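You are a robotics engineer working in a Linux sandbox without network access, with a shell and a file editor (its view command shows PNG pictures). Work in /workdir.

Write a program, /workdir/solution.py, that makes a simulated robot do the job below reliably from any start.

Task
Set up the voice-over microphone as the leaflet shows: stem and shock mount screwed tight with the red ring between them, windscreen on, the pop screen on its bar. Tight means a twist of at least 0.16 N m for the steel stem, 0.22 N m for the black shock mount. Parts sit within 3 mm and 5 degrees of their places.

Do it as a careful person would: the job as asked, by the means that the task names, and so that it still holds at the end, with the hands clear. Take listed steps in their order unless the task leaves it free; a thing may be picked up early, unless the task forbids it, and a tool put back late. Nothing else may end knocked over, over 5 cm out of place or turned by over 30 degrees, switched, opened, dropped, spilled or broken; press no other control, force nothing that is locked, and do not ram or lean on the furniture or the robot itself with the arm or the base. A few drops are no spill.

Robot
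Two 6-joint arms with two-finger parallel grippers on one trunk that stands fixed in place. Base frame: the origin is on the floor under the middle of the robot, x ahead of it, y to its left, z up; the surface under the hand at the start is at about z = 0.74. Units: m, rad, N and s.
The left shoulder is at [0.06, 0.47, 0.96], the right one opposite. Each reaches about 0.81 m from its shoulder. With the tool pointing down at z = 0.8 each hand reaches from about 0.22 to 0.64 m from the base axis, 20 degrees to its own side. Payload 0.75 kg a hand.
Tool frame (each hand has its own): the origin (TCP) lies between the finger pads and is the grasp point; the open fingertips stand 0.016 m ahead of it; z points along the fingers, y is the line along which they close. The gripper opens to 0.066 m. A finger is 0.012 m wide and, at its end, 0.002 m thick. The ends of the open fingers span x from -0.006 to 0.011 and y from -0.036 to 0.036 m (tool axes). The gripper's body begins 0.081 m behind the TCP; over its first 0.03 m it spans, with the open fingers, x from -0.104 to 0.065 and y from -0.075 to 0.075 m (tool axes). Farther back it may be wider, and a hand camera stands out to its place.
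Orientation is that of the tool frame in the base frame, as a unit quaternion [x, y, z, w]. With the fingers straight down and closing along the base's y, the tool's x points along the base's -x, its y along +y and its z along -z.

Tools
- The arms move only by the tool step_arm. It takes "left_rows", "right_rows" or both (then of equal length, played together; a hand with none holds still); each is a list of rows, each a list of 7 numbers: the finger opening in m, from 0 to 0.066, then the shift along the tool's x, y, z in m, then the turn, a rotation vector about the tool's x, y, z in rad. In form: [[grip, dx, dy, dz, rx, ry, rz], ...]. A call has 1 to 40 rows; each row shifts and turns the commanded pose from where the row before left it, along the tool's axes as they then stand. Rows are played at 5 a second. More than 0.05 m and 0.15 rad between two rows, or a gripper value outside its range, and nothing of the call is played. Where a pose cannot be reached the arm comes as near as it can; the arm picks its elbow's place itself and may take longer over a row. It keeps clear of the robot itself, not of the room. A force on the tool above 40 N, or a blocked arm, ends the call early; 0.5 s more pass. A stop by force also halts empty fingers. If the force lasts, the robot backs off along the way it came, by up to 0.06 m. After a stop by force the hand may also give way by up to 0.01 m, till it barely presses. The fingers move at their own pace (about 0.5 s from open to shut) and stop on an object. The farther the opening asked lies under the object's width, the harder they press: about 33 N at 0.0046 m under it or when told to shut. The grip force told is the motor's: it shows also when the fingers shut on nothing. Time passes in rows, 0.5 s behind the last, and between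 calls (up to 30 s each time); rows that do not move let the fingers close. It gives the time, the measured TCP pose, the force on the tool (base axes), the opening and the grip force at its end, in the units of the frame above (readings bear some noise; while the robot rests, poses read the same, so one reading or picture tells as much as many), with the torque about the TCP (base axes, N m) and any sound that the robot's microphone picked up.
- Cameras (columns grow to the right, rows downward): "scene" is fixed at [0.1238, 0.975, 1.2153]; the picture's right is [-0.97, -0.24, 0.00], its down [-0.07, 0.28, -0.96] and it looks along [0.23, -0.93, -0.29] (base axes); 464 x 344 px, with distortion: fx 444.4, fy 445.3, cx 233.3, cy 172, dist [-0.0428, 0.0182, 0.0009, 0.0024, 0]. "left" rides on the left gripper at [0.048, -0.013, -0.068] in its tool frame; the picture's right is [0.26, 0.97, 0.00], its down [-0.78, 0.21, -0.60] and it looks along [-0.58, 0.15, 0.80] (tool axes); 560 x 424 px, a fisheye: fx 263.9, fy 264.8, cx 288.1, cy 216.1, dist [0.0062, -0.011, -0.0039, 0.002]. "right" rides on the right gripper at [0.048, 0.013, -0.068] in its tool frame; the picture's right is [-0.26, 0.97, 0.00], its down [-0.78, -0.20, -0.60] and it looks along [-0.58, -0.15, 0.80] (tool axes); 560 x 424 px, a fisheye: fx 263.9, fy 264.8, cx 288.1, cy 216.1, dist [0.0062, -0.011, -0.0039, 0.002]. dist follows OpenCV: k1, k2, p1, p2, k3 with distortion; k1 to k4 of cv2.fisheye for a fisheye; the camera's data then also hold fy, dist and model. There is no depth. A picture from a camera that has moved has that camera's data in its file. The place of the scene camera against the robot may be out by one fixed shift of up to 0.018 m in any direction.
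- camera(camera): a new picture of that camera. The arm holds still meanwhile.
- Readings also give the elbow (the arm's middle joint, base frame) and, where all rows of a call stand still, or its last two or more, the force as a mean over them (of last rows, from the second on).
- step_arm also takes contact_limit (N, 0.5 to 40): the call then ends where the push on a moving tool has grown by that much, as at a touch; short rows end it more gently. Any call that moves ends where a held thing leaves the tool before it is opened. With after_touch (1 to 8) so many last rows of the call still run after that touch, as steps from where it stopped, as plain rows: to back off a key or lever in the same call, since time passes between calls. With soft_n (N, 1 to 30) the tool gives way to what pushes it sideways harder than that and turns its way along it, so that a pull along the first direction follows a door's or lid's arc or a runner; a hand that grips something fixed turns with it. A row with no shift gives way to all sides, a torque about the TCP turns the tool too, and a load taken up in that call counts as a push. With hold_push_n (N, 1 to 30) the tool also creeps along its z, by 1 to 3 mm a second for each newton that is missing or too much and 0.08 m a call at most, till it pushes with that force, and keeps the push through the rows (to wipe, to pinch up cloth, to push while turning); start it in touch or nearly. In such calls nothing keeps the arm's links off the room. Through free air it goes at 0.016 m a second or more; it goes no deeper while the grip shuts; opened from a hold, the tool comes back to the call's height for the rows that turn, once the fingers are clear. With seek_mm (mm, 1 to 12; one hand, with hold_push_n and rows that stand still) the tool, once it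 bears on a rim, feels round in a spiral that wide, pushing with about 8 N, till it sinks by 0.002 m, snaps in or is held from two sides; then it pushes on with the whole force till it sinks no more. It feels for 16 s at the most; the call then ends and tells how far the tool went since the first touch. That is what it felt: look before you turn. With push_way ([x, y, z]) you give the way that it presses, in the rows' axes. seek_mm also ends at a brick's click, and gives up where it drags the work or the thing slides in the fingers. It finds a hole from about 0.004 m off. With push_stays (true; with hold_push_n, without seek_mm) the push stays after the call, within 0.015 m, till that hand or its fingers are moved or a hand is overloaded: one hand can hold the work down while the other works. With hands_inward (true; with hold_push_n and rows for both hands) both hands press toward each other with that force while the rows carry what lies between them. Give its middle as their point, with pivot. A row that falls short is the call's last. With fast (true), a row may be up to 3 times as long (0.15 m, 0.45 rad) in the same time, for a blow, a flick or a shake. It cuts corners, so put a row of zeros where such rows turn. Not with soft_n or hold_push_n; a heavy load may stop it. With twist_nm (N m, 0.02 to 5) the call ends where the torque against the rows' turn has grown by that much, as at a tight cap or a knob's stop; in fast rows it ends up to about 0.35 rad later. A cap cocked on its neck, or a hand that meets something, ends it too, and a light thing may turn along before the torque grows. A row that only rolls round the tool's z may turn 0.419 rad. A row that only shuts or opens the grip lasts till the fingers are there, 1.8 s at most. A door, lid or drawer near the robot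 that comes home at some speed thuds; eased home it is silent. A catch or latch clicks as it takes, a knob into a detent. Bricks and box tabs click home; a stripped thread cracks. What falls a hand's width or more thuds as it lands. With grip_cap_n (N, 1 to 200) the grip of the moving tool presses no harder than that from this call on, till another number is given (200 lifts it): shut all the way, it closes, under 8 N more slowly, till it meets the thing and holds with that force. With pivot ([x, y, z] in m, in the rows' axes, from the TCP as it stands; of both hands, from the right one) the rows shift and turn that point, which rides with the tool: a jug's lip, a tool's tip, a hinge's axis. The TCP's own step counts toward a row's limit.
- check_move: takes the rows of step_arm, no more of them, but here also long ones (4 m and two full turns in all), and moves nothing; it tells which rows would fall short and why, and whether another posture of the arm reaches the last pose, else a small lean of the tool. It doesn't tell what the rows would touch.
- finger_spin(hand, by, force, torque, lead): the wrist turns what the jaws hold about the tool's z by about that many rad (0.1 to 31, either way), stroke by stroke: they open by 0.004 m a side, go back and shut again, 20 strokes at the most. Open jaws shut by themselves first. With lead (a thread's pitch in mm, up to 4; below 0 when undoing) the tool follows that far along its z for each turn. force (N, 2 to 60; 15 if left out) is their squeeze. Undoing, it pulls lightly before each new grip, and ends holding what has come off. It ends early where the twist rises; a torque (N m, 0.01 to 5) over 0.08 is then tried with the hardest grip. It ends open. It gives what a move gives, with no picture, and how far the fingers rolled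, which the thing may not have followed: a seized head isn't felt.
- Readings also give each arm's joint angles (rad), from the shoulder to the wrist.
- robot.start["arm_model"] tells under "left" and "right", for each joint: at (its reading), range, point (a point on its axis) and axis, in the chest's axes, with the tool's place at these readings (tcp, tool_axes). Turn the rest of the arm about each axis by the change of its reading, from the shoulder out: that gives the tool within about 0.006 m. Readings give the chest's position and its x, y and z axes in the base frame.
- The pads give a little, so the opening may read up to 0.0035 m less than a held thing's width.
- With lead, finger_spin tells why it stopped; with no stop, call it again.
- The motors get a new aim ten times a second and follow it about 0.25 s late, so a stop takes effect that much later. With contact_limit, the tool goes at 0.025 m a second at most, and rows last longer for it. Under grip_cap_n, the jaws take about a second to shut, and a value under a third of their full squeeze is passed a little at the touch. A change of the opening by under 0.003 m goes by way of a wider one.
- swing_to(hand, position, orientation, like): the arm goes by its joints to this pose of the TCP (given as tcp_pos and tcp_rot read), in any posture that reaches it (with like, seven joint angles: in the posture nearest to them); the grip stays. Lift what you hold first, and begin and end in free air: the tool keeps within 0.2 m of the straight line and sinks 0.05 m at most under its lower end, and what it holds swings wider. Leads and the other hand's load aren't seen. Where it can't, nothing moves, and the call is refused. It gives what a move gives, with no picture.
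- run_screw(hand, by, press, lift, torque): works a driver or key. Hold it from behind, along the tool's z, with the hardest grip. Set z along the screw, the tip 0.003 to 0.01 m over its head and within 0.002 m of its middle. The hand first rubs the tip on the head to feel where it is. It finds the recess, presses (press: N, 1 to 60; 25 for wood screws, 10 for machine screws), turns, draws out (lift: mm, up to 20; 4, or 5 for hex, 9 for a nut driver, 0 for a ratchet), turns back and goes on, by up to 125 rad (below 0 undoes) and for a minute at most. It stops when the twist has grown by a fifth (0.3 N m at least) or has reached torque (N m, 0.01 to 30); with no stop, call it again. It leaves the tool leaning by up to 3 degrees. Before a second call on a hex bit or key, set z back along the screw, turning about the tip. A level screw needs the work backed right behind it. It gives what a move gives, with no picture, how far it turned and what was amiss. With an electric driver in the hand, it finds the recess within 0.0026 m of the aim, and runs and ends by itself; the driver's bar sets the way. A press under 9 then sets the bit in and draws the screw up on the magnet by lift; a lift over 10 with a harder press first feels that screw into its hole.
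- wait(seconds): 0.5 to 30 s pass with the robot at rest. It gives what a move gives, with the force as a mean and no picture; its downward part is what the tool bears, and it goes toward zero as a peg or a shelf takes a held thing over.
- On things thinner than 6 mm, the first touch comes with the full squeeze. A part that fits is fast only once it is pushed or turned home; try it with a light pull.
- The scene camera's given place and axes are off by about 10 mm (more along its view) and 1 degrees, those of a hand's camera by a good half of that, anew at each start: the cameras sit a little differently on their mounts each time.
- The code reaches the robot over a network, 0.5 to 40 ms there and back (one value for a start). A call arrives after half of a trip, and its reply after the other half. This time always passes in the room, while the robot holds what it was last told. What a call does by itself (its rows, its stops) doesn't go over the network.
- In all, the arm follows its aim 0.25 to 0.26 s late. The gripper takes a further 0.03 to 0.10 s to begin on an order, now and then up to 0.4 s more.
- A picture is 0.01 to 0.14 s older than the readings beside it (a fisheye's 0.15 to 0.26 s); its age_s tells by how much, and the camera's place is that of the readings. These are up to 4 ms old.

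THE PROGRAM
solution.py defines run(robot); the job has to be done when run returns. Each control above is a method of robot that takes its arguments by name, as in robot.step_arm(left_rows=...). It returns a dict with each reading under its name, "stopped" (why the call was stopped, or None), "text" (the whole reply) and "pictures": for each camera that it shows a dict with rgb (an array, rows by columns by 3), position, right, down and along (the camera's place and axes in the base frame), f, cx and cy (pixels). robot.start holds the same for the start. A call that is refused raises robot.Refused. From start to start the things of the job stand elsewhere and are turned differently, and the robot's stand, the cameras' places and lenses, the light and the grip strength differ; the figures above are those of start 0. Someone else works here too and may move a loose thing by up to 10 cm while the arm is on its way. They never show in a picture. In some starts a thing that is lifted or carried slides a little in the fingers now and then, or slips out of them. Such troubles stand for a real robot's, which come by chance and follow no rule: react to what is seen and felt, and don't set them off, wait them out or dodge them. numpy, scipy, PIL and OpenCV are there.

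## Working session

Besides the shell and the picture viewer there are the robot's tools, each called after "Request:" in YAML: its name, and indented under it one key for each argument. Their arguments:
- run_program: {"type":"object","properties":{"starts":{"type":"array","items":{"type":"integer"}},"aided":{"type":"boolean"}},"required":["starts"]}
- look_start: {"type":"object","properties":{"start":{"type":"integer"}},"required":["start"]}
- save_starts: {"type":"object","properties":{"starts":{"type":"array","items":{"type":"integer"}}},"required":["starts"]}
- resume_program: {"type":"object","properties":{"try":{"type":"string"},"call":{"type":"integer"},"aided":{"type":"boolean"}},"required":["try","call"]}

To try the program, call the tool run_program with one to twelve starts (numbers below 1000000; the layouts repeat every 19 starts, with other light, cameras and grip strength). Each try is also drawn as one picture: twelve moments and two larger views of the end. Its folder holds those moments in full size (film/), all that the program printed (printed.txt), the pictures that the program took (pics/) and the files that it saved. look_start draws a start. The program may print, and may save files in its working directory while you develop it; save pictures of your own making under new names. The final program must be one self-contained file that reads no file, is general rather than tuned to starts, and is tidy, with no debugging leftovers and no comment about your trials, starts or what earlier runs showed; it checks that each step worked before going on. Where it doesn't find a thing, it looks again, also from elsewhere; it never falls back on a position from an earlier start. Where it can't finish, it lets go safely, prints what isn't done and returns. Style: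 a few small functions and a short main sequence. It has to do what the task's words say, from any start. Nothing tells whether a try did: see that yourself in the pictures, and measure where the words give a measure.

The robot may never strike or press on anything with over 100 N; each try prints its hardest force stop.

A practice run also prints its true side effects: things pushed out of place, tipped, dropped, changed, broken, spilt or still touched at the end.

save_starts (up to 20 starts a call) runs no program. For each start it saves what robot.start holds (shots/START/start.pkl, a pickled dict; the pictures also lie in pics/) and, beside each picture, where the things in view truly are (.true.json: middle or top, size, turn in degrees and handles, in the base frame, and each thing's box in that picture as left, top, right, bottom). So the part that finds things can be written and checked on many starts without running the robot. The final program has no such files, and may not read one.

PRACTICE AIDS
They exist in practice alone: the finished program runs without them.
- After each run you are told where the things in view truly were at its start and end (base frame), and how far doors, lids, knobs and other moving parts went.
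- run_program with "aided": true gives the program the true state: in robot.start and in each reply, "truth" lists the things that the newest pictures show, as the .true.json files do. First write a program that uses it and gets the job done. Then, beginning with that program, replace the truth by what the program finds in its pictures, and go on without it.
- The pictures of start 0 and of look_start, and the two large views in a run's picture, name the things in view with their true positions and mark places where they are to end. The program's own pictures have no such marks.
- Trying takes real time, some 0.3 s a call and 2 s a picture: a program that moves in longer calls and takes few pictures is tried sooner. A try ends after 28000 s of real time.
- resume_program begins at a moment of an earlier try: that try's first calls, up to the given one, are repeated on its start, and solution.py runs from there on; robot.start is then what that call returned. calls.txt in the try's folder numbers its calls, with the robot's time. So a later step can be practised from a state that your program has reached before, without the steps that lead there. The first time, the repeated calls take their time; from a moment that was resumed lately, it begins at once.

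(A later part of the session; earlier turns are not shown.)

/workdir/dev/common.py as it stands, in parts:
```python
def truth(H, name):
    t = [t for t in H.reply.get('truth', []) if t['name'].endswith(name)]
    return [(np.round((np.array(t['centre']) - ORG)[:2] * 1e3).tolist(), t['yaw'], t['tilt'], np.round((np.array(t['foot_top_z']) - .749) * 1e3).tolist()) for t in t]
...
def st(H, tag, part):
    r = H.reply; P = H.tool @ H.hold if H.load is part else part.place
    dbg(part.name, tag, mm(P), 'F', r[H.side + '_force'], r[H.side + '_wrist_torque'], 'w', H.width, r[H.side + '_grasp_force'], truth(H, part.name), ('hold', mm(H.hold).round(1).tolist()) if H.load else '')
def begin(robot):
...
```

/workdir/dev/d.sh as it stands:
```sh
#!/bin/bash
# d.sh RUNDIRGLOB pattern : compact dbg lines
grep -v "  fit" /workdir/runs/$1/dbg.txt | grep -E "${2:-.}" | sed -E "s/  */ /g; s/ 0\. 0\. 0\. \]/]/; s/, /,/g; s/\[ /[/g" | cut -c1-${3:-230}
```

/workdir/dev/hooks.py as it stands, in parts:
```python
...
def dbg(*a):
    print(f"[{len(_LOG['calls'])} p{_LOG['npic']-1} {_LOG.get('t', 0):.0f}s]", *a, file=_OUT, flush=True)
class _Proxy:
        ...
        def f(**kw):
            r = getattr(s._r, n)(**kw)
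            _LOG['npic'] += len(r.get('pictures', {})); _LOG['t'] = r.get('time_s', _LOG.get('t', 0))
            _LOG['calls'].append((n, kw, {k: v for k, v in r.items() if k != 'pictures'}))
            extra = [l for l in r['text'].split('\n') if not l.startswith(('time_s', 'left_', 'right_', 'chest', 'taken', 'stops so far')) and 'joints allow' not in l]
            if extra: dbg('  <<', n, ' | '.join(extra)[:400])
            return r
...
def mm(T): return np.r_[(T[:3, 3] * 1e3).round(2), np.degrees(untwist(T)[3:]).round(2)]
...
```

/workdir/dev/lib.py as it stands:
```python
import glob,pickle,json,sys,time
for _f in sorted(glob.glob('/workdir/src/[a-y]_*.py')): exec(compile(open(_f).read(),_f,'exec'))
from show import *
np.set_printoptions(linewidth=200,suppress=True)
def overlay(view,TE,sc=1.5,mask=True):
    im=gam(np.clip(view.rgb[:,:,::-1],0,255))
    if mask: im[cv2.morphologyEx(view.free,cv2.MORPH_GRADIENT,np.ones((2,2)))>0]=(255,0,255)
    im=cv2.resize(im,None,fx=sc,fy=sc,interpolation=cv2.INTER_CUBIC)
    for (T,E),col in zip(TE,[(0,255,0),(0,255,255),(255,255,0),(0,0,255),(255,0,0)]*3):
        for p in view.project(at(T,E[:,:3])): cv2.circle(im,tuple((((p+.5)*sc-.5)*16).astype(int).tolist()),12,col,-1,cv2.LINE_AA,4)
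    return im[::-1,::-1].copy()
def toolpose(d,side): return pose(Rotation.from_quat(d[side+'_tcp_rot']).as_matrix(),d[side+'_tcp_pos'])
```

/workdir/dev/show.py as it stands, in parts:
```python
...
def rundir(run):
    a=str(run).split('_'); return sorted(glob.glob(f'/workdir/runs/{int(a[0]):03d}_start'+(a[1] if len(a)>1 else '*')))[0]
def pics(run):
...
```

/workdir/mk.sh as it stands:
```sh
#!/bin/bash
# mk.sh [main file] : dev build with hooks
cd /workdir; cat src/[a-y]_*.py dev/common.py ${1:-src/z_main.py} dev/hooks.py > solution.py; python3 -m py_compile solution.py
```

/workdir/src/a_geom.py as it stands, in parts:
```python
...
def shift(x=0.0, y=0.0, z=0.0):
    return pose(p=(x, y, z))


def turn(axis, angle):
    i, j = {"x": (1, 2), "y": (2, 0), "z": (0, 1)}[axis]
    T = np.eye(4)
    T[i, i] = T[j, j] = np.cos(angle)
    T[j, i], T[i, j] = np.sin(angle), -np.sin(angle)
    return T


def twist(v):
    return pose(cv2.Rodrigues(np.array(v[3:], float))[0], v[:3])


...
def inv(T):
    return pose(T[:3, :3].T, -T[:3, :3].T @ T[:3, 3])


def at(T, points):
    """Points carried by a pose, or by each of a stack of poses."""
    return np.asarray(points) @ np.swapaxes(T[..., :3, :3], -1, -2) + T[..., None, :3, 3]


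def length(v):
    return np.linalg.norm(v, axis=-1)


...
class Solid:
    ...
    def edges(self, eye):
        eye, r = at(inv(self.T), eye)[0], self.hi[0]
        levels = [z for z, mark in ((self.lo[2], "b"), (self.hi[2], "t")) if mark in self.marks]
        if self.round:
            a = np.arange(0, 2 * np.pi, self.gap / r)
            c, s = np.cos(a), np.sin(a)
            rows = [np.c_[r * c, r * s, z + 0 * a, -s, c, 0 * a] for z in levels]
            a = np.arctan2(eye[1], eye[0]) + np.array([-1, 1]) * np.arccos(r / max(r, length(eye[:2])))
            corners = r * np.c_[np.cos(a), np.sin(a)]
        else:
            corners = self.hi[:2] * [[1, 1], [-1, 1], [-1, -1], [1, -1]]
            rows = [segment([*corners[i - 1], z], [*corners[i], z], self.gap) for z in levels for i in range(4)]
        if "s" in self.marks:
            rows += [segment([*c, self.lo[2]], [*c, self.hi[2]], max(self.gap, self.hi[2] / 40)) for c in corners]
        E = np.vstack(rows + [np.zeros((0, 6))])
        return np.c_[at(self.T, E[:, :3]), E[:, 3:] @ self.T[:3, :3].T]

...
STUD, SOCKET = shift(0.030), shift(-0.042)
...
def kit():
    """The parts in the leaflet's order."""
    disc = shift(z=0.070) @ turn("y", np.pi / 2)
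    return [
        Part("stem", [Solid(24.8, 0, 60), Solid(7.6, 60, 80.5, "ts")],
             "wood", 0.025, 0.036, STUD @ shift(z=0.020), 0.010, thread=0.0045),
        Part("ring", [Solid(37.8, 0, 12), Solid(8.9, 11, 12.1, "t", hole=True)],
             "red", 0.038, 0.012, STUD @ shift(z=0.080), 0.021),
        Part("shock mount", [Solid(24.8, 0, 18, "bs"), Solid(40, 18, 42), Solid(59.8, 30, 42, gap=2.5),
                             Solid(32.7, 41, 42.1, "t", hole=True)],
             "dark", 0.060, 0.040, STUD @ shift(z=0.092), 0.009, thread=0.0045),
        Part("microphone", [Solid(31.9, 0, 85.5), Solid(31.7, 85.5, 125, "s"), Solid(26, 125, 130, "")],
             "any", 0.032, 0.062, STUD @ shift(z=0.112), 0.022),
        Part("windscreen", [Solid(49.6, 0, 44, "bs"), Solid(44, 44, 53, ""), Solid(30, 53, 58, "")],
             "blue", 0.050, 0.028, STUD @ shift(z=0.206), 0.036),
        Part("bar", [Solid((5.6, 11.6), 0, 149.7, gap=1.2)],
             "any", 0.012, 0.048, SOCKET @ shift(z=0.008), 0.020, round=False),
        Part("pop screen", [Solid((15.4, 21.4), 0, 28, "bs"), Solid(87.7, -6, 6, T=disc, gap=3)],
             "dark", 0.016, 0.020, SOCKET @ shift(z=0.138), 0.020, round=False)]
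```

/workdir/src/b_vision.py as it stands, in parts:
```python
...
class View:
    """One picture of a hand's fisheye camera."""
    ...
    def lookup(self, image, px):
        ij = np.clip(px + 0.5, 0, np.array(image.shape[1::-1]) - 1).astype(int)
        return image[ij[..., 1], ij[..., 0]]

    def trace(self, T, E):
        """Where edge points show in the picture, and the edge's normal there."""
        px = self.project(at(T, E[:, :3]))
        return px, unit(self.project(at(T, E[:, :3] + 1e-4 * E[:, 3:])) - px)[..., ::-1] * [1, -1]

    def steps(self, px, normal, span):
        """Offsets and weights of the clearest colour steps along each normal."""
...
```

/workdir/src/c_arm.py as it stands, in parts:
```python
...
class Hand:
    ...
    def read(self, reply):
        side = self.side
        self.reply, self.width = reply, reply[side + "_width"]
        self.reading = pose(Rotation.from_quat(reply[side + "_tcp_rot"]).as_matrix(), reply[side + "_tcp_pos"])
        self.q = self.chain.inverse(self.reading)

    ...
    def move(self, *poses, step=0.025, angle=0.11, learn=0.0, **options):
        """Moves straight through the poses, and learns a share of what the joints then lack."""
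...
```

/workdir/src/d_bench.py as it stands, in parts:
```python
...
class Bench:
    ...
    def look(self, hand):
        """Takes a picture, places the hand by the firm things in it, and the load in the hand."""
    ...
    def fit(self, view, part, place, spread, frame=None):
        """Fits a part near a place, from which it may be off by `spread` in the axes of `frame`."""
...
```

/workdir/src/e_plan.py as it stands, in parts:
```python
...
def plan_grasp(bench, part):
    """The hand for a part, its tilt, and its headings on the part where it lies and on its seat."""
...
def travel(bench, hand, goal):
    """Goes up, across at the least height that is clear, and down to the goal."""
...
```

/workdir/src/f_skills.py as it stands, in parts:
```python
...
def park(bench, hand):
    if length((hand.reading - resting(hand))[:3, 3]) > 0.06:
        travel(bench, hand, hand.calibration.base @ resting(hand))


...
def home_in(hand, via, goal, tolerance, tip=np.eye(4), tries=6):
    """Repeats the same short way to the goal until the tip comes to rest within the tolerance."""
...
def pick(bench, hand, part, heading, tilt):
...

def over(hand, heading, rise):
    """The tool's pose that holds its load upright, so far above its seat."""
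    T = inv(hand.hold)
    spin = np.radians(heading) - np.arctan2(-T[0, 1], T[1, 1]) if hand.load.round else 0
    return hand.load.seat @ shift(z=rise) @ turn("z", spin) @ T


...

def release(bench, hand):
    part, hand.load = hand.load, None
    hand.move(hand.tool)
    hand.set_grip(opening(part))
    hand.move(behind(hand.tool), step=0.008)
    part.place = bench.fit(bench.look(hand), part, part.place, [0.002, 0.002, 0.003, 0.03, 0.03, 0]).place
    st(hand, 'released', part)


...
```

```bash
cd /workdir && cat > dev/dims.py <<'E'
from lib import *
# mean outward residual (mm) per edge group for logged fits: dims.py RUN tag pics
run=sys.argv[1]; P=pics(run); L=pickle.load(open(rundir(run)+'/log.pkl','rb'))
for i in eval(sys.argv[3]):
    F=[f for f in L['fits'] if f['pic']==i and f['tag'].endswith(sys.argv[2])][0]; v=View(P[i][2]); E=F['E'].astype(float)
    px,n=v.trace(F['T'],E); off,w=v.steps(px,n,2); ok=(w[:,0]>.3)&(v.lookup(v.free,px)>0)
    d=length(at(F['T'],E[:,:3]))/264*1e3; cut=np.r_[0,np.where(length(np.diff(E[:,:3],axis=0))>.0045)[0]+1,np.where(length(np.diff(E[:,3:],axis=0))>.5)[0]+1,len(E)]; cut=np.unique(cut)
    c=px.mean(0); out=[]
    for a,b in zip(cut,cut[1:]):
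        m=np.arange(a,b)[ok[a:b]]
        if len(m)>2: out.append(f"{(E[m,:3].mean(0)*1e3).round().astype(int)} n{len(m)} {(n[m]*(off[m,0]*d[m])[:,None]).mean(0).round(2)}")
    print(i,' | '.join(out))
E
cd dev; python3 dims.py 12_3 bar "[13,14,16]";python3 dims.py 12_4 bar "[13,14]"; python3 dims.py 11_3 bar "[90,91]"; python3 dims.py 11_3 screen "[99,101,102]"; python3 dims.py 11_3 phone "[68,70,71]"
```

```text
13 [28  6 30] n4 [-0.03  0.01] | [30  0 29] n9 [0.01 0.03] | [-17   6 -18] n33 [-0.08  0.01] | [-12   6 -21] n32 [ 0. -0.] | [-11  -6 -20] n33 [-0.13  0.02]
14 [28  6 28] n4 [-0.34  0.1 ] | [30  0 26] n9 [-0.03 -0.12] | [-18   6 -20] n34 [-0.08  0.02] | [-12   6 -21] n34 [-0.04  0.01] | [-11  -6 -20] n32 [-0.05  0.01]
16 [28  6 28] n4 [-0.03  0.01] | [30  0 26] n9 [-0.   -0.01] | [-18   6 -20] n34 [-0.1   0.02] | [-12   6 -21] n34 [-0.02  0.01] | [-11  -6 -20] n33 [-0.11  0.02]
13 [30  5 30] n3 [-0.32  0.1 ] | [-12   6 -17] n34 [-0.07  0.01] | [ -7   6 -19] n33 [ 0.07 -0.01] | [ -7  -5 -19] n33 [ 0.01 -0.  ]
14 [-13   6 -18] n35 [-0.09  0.02] | [ -9   6 -22] n32 [ 0.09 -0.02] | [ -7  -5 -20] n32 [-0.06  0.01]
90 [57 -2 58] n3 [-0.04 -0.14] | [-40   1 -57] n4 [0. 0.] | [4 6 4] n58 [-0.03  0.01] | [8 6 0] n58 [-0.01  0.  ] | [ 8 -6 -1] n58 [-0.04  0.01]
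91 [57  0 58] n3 [-0.01 -0.03] | [-40   1 -57] n4 [0.   0.01] | [5 6 5] n56 [-0.1   0.03] | [ 7  6 -1] n55 [-0.09  0.02] | [ 7 -6 -1] n56 [ 0.01 -0.  ]
99 [-8 -6  0] n4 [ 0.06 -0.01] | [  0 -11   0] n7 [-0.   -0.02] | [ -8 -11  14] n14 [ 0.01 -0.  ] | [  8 -11  14] n14 [-0.25  0.04] | [-6  8 63] n55 [-0.2   0.04] | [  6 -33  46] n19 [ 0.05 -0.01]
101 [16  0  0] n7 [0.   0.01] | [ 7  8 -8] n9 [ 0.17 -0.04] | [11 -8 -5] n7 [-0.03  0.01] | [ -5   7 -47] n21 [ 0.02 -0.  ] | [ -6  -5 -53] n13 [0.01 0.01]
102 [16  0 -1] n7 [ 0. -0.] | [ 7  8 -8] n9 [ 0.11 -0.02] | [10 -8 -6] n8 [ 0.02 -0.  ] | [ -5   7 -47] n20 [0. 0.] | [ -5  -5 -53] n15 [-0.08  0.  ]
68 [-8 -6 88] n20 [0.03 0.01] | [-13  10  56] n24 [ 0.07 -0.03] | [  7 -14  53] n27 [-0.01 -0.  ] | [-12   9  97] n5 [ 0.09 -0.03] | [  7 -14 104] n8 [-0.5   0.03]
70 [32  0 49] n16 [ 0.04 -0.05] | [  1   3 -33] n18 [-0.1   0.05] | [ 7 16 10] n28 [-0.02  0.01] | [ 11 -15  12] n34 [-0.06  0.  ] | [-14  15 -45] n13 [ 0.07 -0.02]
71 [31  2 50] n18 [ 0.12 -0.08] | [  1   2 -33] n19 [-0.08  0.01] | [ 7 16 12] n34 [-0.03  0.01] | [ 11 -15  11] n32 [-0.22 -0.01] | [-14  15 -46] n14 [ 0.08 -0.02] | [ -8 -15 -42] n3 [ 0.27 -0.01]
```

```bash
cd /workdir
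python3 - <<'E'
s=open('src/a_geom.py').read()
s=s.replace("max(self.gap, self.hi[2] / 40)","max(self.gap, (self.hi - self.lo)[2] / 18)")
s=s.replace('''149.7, gap=1.2)],
             "any", 0.012, 0.048''','''149.7, gap=1)],
             "any", 0.012, 0.082''')
open('src/a_geom.py','w').write(s)
s=open('src/f_skills.py').read()
a=s.index('def over('); b=s.index('def release(')
s=s[:a]+'''def over(hand, heading, rise, aside=(0, 0), cant=(0, 0)):
    """The tool's pose that holds its load so far above its seat, upright or with its top canted aside."""
    T = inv(hand.hold)
    spin = np.radians(heading) - np.arctan2(-T[0, 1], T[1, 1]) if hand.load.round else 0
    return hand.load.seat @ twist([*aside, rise, -cant[1], cant[0], 0]) @ turn("z", spin) @ T


def rise(hand):
    return (hand.tool @ hand.hold)[2, 3] - hand.load.seat[2, 3]


def enter(hand, heading, aside, tilt=0.07):
    """Lowers the load on its seat's mouth and slides it lightly across; True if it sank in.

    A part with square edges is canted, so that one corner finds the opening first.
    """
    part, way = hand.load, np.array([1, -hand.outward]) * (not hand.load.round)
    cant = way * (tilt if part.name == "bar" else -tilt)
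    start = aside - 0.0015 * way
    home_in(hand, *(over(hand, heading, part.depth + z, start, cant) for z in (0.02, 0.004)), 0.0015, hand.hold, 3)
    for slide in (-0.0015, -0.001, 0, 0.001, 0.0015, 0):
        hand.move(over(hand, heading, min(rise(hand), part.depth + 0.001) - 0.003, aside + slide * way, cant), step=0.0025)
        dbg('  slide', mm(inv(part.seat) @ shift(z=-part.depth) @ hand.tool @ hand.hold)[:3], hand.reply[hand.side + '_force'])
        if rise(hand) < part.depth - 0.0035:
            return True
    return False


def feed(hand, heading, until=-1):
    """Lowers the load step by step until it bears."""
    reach = 0.004
    while reach < 0.007 and rise(hand) > until:
        before = rise(hand)
        hand.move(over(hand, heading, before - reach), step=0.003, angle=0.03)
        dbg('  feed', mm(inv(hand.load.seat) @ hand.tool @ hand.hold)[:3], hand.reply[hand.side + '_force'])
        reach = 0.004 if rise(hand) < before - 0.0015 else reach + 0.002


'''+s[b:]
open('src/f_skills.py','w').write(s)
E
cat > dev/t6.py <<'E'
def run(robot):
    B = begin(robot)
    for part in B.parts[5:]:
        keep = [p.place for p in B.parts[:5]]
        for p in B.parts[:5]: p.place = p.seat
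        H, tilt, a, b = plan_grasp(B, part)
        for p, k in zip(B.parts, keep): p.place = k
        pick(B, H, part, a, tilt); travel(B, H, over(H, b, part.depth + .025)); v = B.look(H); st(H, 'over', part)
        for n in range(10):
            if part.name != 'bar':
                bar = B.parts[5]; bar.place = B.fit(v, bar, bar.seat, [.0002, .0002, 0, .012, .012, .01]).place; st(H, 'lean', bar)
                part.seat = bar.place @ shift(z=.130)
            ok = enter(H, b, np.zeros(2)); B.look(H); st(H, f'enter {ok}', part)
            if ok and n >= 6: break
            H.move(shift(z=.02) @ H.tool, step=.005, learn=.5); v = B.look(H)
        else: return
        feed(H, b, -.015); B.look(H); st(H, 'fed', part)
        release(B, H)
        part.seat = SOCKET @ shift(z=truth(H, part.name)[0][3][0] / 1e3); part.seated = True
    park(B, H)
E
./mk.sh dev/t6.py
```

```text
(no output)
```

Request:
run_program:
  starts: [3,4]
  aided: true

```text
start 3: the program ran to its end; ended at 260 s after 258 calls; force stops 0; side effects: mic screen is still touched; picture: runs/013_start3/film.png
truly, at the start (base frame, m): red damper ring middle [0.34, 0.139, 0.755], turned 19.0 degrees; silver microphone middle [0.475, -0.145, 0.814], turned -90.0 degrees; blue windscreen middle [0.465, -0.225, 0.778], turned -90.0 degrees; flat steel bar middle [0.345, -0.14, 0.824], turned -90.0 degrees; round pop screen middle [0.355, -0.215, 0.806], turned -90.0 degrees; steel stem middle [0.345, 0.08, 0.789], turned -90.0 degrees; black shock mount middle [0.471, 0.108, 0.77], turned 6.0 degrees; microphone foot middle [0.415, -0.03, 0.764], turned -90.0 degrees; microphone parts board middle [0.415, -0.03, 0.755], turned -90.0 degrees; microphone leaflet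 middle [0.657, -0.077, 0.873], turned -90.0 degrees
truly, at the end (base frame, m): red damper ring middle [0.34, 0.139, 0.755], turned 20.0 degrees; silver microphone middle [0.475, -0.145, 0.814], turned -90.0 degrees; blue windscreen middle [0.465, -0.225, 0.778], turned -90.0 degrees; flat steel bar middle [0.373, -0.03, 0.83], turned -90.0 degrees; round pop screen middle [0.371, -0.033, 0.982], turned -90.0 degrees; steel stem middle [0.345, 0.08, 0.789], turned -90.0 degrees; black shock mount middle [0.471, 0.108, 0.77], turned 6.0 degrees; microphone foot middle [0.415, -0.03, 0.764], turned -90.0 degrees; microphone parts board middle [0.415, -0.03, 0.755], turned -90.0 degrees; microphone leaflet middle [0.657, -0.077, 0.873], turned -90.0 degrees; silver sleeve middle [0.495, 0.545, 0.792], turned -90.0 degrees; black thumb nut middle [0.495, 0.485, 0.757], turned -90.0 degrees; silver sleeve middle [0.56, 0.545, 0.792], turned -90.0 degrees; black thumb nut middle [0.555, 0.485, 0.757], turned -90.0 degrees; silver sleeve middle [0.56, 0.6, 0.792], turned -90.0 degrees; black thumb nut middle [0.615, 0.485, 0.757], turned -90.0 degrees

start 4: the program ran to its end; ended at 298 s after 282 calls; force stops 0; side effects: mic screen is still touched; picture: runs/013_start4/film.png
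truly, at the start (base frame, m): red damper ring middle [0.445, 0.21, 0.755], turned -90.0 degrees; silver microphone middle [0.575, -0.095, 0.814], turned -90.0 degrees; blue windscreen middle [0.576, -0.168, 0.778], turned 74.0 degrees; flat steel bar middle [0.445, -0.09, 0.824], turned -90.0 degrees; round pop screen middle [0.455, -0.165, 0.806], turned -90.0 degrees; steel stem middle [0.445, 0.13, 0.789], turned -90.0 degrees; black shock mount middle [0.56, 0.17, 0.77], turned -90.0 degrees; microphone foot middle [0.515, 0.02, 0.764], turned -90.0 degrees; microphone parts board middle [0.515, 0.02, 0.755], turned -90.0 degrees
truly, at the end (base frame, m): red damper ring middle [0.445, 0.21, 0.755], turned -90.0 degrees; silver microphone middle [0.575, -0.095, 0.814], turned -90.0 degrees; blue windscreen middle [0.576, -0.168, 0.778], turned 74.0 degrees; flat steel bar middle [0.473, 0.02, 0.83], turned -90.0 degrees; round pop screen middle [0.469, 0.015, 0.982], turned -90.0 degrees; steel stem middle [0.445, 0.13, 0.789], turned -90.0 degrees; black shock mount middle [0.56, 0.17, 0.77], turned -90.0 degrees; microphone foot middle [0.515, 0.02, 0.764], turned -90.0 degrees; microphone parts board middle [0.515, 0.02, 0.755], turned -90.0 degrees; microphone leaflet middle [0.808, -0.031, 0.873], turned -85.0 degrees; silver sleeve middle [0.595, 0.595, 0.792], turned -90.0 degrees; black thumb nut middle [0.595, 0.535, 0.757], turned -90.0 degrees; silver sleeve middle [0.595, 0.65, 0.792], turned -90.0 degrees; silver sleeve middle [0.66, 0.595, 0.792], turned -90.0 degrees; black thumb nut middle [0.655, 0.535, 0.757], turned -90.0 degrees
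```

```bash
cd /workdir && for s in 3 4; do dev/d.sh 013_start$s 'plan|<<|bar|pop' 300 | sed -E 's/F \[.*w 0[.0-9]* [.0-9]*//; s/pop screen/pop/' | awk '!/lean/ || ++c<3' | head -24; done; dev/d.sh 013_start3 'slide|feed|home' 300 | sed -n '4,16p;50,78p'
```

```text
[33 p9 36s] plan bar 2.24 right [40,0,0]
[40 p11 49s] bar at [-69.82 -110.5 0.]  [([-70.0,-110.0],-90.0,0,[0.0,150.0])] 
[43 p12 51s] bar shut [-69.91 -110.62 -0.19 -0.81 0.07 -0.28]  [([-70.0,-109.0],-90.0,1,[0.0,150.0])] ('hold',[58.0,-1.7,70.5,-0.1,-139.7,-1.5])
[46 p13 54s] bar lifted [-68.5 -109.74 38.87 -0.61 -0.21 -0.57]  [([-69.0,-108.0],-90.0,0,[39.0,189.0])] ('hold',[57.3,-1.3,71.1,0.0,-140.2,-1.2])
[49 p14 57s] bar over [-46.46 -2.3 47.66 -0.36 0.34 0.09]  [([-46.0,-2.0],-89.0,1,[48.0,198.0])] ('hold',[57.2,-1.2,71.2,0.1,-140.2,-1.1])
[54 p15 62s] bar enter True [-42.05 -1.01 22.78 -3.77 3.84 -0.03]  [([-37.0,4.0],-90.0,5,[23.0,173.0])] ('hold',[57.1,-0.9,71.3,0.2,-140.4,-0.8])
[64 p17 71s] bar enter True [-41.15 -0.18 23.34 -4.54 4.03 0.12]  [([-36.0,6.0],-90.0,6,[23.0,174.0])] ('hold',[56.9,-0.8,71.5,0.2,-140.6,-0.8])
[73 p19 79s] bar enter True [-41.21 -0.19 21.97 -4.15 4.13 0.3 ]  [([-36.0,5.0],-89.0,6,[22.0,172.0])] ('hold',[56.9,-0.8,71.6,0.2,-140.6,-0.8])
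[81 p21 86s] bar enter True [-41.46 -0.65 24.33 -3.95 3.86 -0.05]  [([-36.0,5.0],-90.0,6,[25.0,175.0])] ('hold',[56.9,-0.7,71.7,0.3,-140.6,-0.7])
[90 p23 94s] bar enter True [-41.18 -0.81 22.85 -4.16 3.91 -0.15]  [([-36.0,5.0],-90.0,6,[23.0,173.0])] ('hold',[57.0,-0.6,71.7,0.3,-140.6,-0.6])
[100 p25 104s] bar enter True [-41.33 0.3 23.89 -4.13 3.98 0.16]  [([-36.0,6.0],-89.0,6,[24.0,175.0])] ('hold',[56.8,-0.2,71.8,0.4,-140.8,-0.4])
[109 p27 112s] bar enter True [-40.41 0.51 23.02 -4.3 4.09 -0.22]  [([-35.0,6.0],-90.0,7,[23.0,174.0])] ('hold',[57.0,-0.7,71.8,0.2,-140.6,-1.0])
[119 p28 120s] bar fed [-39.35 0.87 4.73 -0.2 -0.34 0.26]  [([-40.0,1.0],-89.0,2,[6.0,156.0])] ('hold',[57.4,-1.0,71.9,0.1,-140.3,-1.3])
[124 p29 125s] bar released [-40.09 0.1 5.56 -0.08 -0.88 0.26]  [([-42.0,0.0],-89.0,0,[6.0,156.0])] 
[124 p29 125s] plan pop 3.93 right [50,90,90]
[133 p31 146s] pop at [-60.4 -185.07 0.]  [([-60.0,-185.0],-90.0,0,[0.0,114.0])] 
[136 p32 148s] pop shut [-60.22 -185.53 0.14 -1.2 0.4 0.06]  [([-59.0,-184.0],-90.0,0,[0.0,114.0])] ('hold',[18.7,0.2,23.0,97.0,-95.9,-45.8])
[139 p33 151s] pop lifted [-62.38 -186.72 39.42 -1.53 0.45 -0.01]  [([-62.0,-185.0],-90.0,0,[39.0,154.0])] ('hold',[18.6,0.2,22.9,97.0,-95.9,-45.9])
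[142 p34 155s] pop over [-43.22 2.17 185.08 -0.14 0.03 0.4 ]  [([-43.0,3.0],-90.0,1,[183.0,299.0])] ('hold',[18.6,0.2,22.9,96.9,-95.9,-45.9])
[142 p34 155s] bar lean [-42. -0.01 6. 0.1 -0.12 0.04]  [([-42.0,0.0],-89.0,0,[6.0,156.0])] ('hold',[18.6,0.2,22.9,96.9,-95.9,-45.9])
[147 p35 160s] pop enter True [-40.51 0.44 152.83 4.44 -4.43 -0.34]  [([-45.0,-4.0],-90.0,7,[147.0,270.0])] ('hold',[18.6,0.3,22.9,96.9,-95.9,-45.9])
[150 p36 162s] bar lean [-41.98 -0.01 6. 0.24 -0.08 -0.02]  [([-42.0,0.0],-90.0,0,[6.0,156.0])] ('hold',[18.6,0.2,22.9,96.8,-95.9,-45.9])
[159 p37 170s] pop enter True [-42.05 -0.85 150.46 4.27 -4.14 -0.12]  [([-46.0,-5.0],-90.0,7,[145.0,268.0])] ('hold',[18.6,0.2,22.9,96.9,-95.9,-46.0])
[171 p39 181s] pop enter False [-40.95 0.42 156.46 4.39 -4.4 -0.02]  [([-46.0,-4.0],-90.0,7,[151.0,274.0])] ('hold',[18.6,0.2,22.9,96.8,-95.9,-46.0])
[33 p9 39s] plan bar 2.18 right [40,0,0]
[41 p11 55s] bar at [-71.17 -110.13 0.]  [([-70.0,-110.0],-90.0,0,[0.0,150.0])] 
[44 p12 57s] bar shut [-70.86 -110.3 -0.45 -0.67 0.24 -0.13]  [([-70.0,-109.0],-90.0,1,[0.0,150.0])] ('hold',[56.8,-1.0,71.8,0.2,-139.7,-1.0])
[47 p13 60s] bar lifted [-68.68 -111.44 38.18 -0.88 -0.89 -0.73]  [([-70.0,-110.0],-90.0,1,[39.0,189.0])] ('hold',[55.2,-0.8,73.5,0.4,-140.9,-0.9])
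[50 p14 64s] bar over [-45.38 -1.15 45.33 -0.47 0.07 0.25]  [([-45.0,-1.0],-89.0,1,[46.0,196.0])] ('hold',[55.2,-0.7,73.5,0.4,-140.8,-0.8])
[60 p15 75s] bar enter True [-43.54 0.1 21.76 -4.67 6.4 0.05]  [([-34.0,6.0],-89.0,8,[22.0,172.0])] ('hold',[58.7,-1.2,70.6,0.3,-138.4,-1.4])
[70 p17 86s] bar enter True [-42.66 0.11 23.76 -3.53 3.99 -0.17]  [([-36.0,5.0],-89.0,5,[24.0,175.0])] ('hold',[58.4,-1.0,70.9,0.4,-138.6,-1.2])
[80 p19 95s] bar enter True [-40.41 -1.02 23.61 -3.95 4.16 -0.27]  [([-35.0,4.0],-89.0,7,[24.0,175.0])] ('hold',[57.1,-1.1,72.2,0.6,-139.2,-1.1])
[94 p21 110s] bar enter False [-43.08 -0.4 26.8 -4.34 5.85 -0.19]  [([-36.0,6.0],-89.0,9,[28.0,177.0])] ('hold',[58.8,-1.0,70.7,0.7,-137.2,-1.1])
[106 p23 122s] bar enter True [-40.14 0.4 24. -4.66 4.23 0.16]  [([-35.0,6.0],-89.0,7,[25.0,175.0])] ('hold',[60.0,-0.7,69.4,0.8,-136.2,-1.1])
[118 p25 133s] bar enter True [-39.87 -1.23 24.34 -3.63 4.86 -0.56]  [([-34.0,4.0],-89.0,7,[25.0,175.0])] ('hold',[61.1,-1.0,68.5,0.8,-135.0,-1.1])
[130 p27 146s] bar enter True [-40.73 -1.06 23.22 -4.29 3.9 -0.1 ]  [([-35.0,5.0],-89.0,7,[24.0,174.0])] ('hold',[61.5,-0.4,68.1,1.1,-134.9,-0.7])
[143 p28 158s] bar fed [-40.45 0.18 4.77 0.07 -0.3 0.25]  [([-41.0,0.0],-89.0,1,[6.0,156.0])] ('hold',[61.6,-0.3,68.1,1.1,-134.9,-0.8])
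[148 p29 163s] bar released [-41.17 0.46 5.19 0.03 -0.96 0.25]  [([-42.0,1.0],-89.0,0,[6.0,156.0])] 
[148 p29 163s] plan pop 3.05 right [60,90,90]
[156 p31 181s] pop at [-59.79 -185.09 0.]  [([-60.0,-185.0],-90.0,0,[0.0,114.0])] 
[159 p32 183s] pop shut [-59.52 -184.97 0.07 0.12 0.23 -0.02]  [([-60.0,-185.0],-90.0,0,[0.0,114.0])] ('hold',[19.6,-0.1,20.6,90.9,-90.7,-51.9])
[162 p33 186s] pop lifted [-60.15 -184.97 38.31 -0.21 0.3 -0.07]  [([-60.0,-184.0],-90.0,0,[38.0,152.0])] ('hold',[19.6,-0.2,20.5,90.9,-90.6,-52.0])
[165 p34 190s] pop over [-42.94 3.02 184.39 0.24 -0.31 -0.1 ]  [([-43.0,3.0],-90.0,0,[184.0,298.0])] ('hold',[19.6,-0.2,20.5,91.0,-90.6,-52.0])
[165 p34 190s] bar lean [-41.99 -0.01 6. 0.14 -0.11 0.17]  [([-42.0,1.0],-89.0,0,[6.0,156.0])] ('hold',[19.6,-0.2,20.5,91.0,-90.6,-52.0])
[175 p35 201s] pop enter False [-42.61 -0.83 156.32 4.19 -4.42 0.21]  [([-47.0,-5.0],-89.0,6,[152.0,273.0])] ('hold',[19.6,-0.2,20.5,91.0,-90.6,-52.0])
[178 p36 203s] bar lean [-41.99 -0. 6. 0.1 -0.1 0.04]  [([-42.0,0.0],-90.0,0,[6.0,156.0])] ('hold',[19.6,-0.2,20.5,91.0,-90.6,-52.1])
[187 p37 212s] pop enter False [-41.24 0.28 155.91 4.6 -4.22 0.18]  [([-46.0,-4.0],-90.0,6,[152.0,273.0])] ('hold',[19.6,-0.2,20.4,91.0,-90.6,-52.2])
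[199 p39 223s] pop enter False [-40.59 0.05 156.27 4.21 -4.37 -0.48]  [([-45.0,-4.0],-90.0,6,[152.0,273.0])] ('hold',[19.7,-0.2,20.4,91.0,-90.5,-52.2])
[52 p14 61s] slide [-0.43 -1.59 -4.84] [-0.8,-1.6,2.6]
[58 p16 66s] home [0.5 -1.4 0.7] [-0.2 -0.1 -0. ]
[59 p16 68s] home [0.7 -0.1 -0.6] [0. -0.1 -0. ]
[60 p16 69s] slide [-1.05 -1.04 -0.43] [1.5,0.8,4.1]
[61 p16 70s] slide [0.15 -1. -2.38] [-0.3,1.1,2.3]
[62 p16 70s] slide [0.74 -0.18 -4.59] [-3.1,-2.7,2.5]
[68 p18 75s] home [-0.2 0.2 0.4] [0.1 -0.2 0.2]
[69 p18 76s] slide [-0.7 -1.09 -0.53] [-4.2,-8.6,2.1]
[70 p18 77s] slide [0.24 -1.02 -2.89] [-4.3,-7.6,1.7]
[71 p18 78s] slide [0.66 -0.24 -6. ] [-4.5,-10.4,1.7]
[77 p20 83s] home [-1.2 0.2 0.3] [-0.1 0.2 0.4]
[78 p20 84s] slide [0.27 -2.31 -1.08] [0.0,0.7,2.9]
[79 p20 85s] slide [0.63 -0.8 -3.84] [-3.9,-9.0,0.4]
[157 p36 169s] slide [-0.08 -0.55 -5.78] [9.4,6.8,-4.0]
[163 p38 174s] home [-0.8 -0.6 0.4] [0. 0.1 -0.2]
[164 p38 175s] slide [-1.58 -0.66 0.37] [-0.6,-0.9,5.3]
[165 p38 176s] slide [0.48 0.46 0.35] [-5.3,-4.4,2.7]
[166 p38 177s] slide [1.33 0.67 0.48] [1.0,0.2,4.9]
[167 p38 178s] slide [2.92 2.17 0.39] [-6.0,-4.5,2.1]
[168 p38 179s] slide [0.78 2.54 0.25] [-2.6,-1.9,4.9]
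[169 p38 180s] slide [1.48 1.04 0.56] [8.1,5.7,-1.0]
[175 p40 185s] home [0.3 -0.6 0.5] [-0.2 0. 0.4]
[176 p40 186s] slide [-1.77 -2.03 -1.92] [1.0,-0.1,3.3]
[177 p40 187s] slide [-0.7 -0.61 -3.14] [-5.3,-5.6,2.5]
[178 p40 188s] slide [0.24 0.28 -5.12] [-6.1,-4.5,1.6]
[184 p42 193s] home [-0.1 -0.2 -0.2] [0. 0.1 0.1]
[185 p42 194s] slide [-0.78 -1.52 0.56] [0.6,-1.8,5.1]
[186 p42 195s] slide [0.19 -0.21 0.26] [-5.7,-3.8,3.1]
[187 p42 196s] slide [1.85 1.1 0.31] [-5.0,-4.8,2.6]
[188 p42 196s] slide [2.51 1.43 0.37] [-5.8,-5.4,4.2]
[189 p42 197s] slide [2.57 2.45 0.73] [-6.3,-4.8,2.3]
[190 p42 198s] slide [-0.27 0.41 0.29] [6.4,6.5,-2.2]
[196 p44 203s] home [-1.4 -0. -0.2] [0.1 -0. 0.3]
[197 p44 204s] slide [-1.41 -0.72 0.47] [0.9,-0.4,4.4]
[198 p44 205s] slide [0.15 0.17 0.63] [-5.9,-4.7,3.2]
[199 p44 206s] slide [0.9 0.67 0.37] [-2.8,-3.4,5.0]
[200 p44 207s] slide [1.42 1.91 0.39] [-5.9,-4.3,2.1]
[201 p44 208s] slide [1.78 2.47 0.49] [1.2,-0.2,5.6]
[202 p44 209s] slide [0.24 0.28 0.53] [6.9,5.8,-1.2]
[208 p46 214s] home [0.6 -1.7 0.2] [-0.2 -0.1 -0. ]
[209 p46 215s] home [-0.5 0.3 -0.3] [-0.1 -0. 0.1]
[210 p46 216s] slide [0.52 -1.47 0.43] [0.2,1.4,4.9]
```

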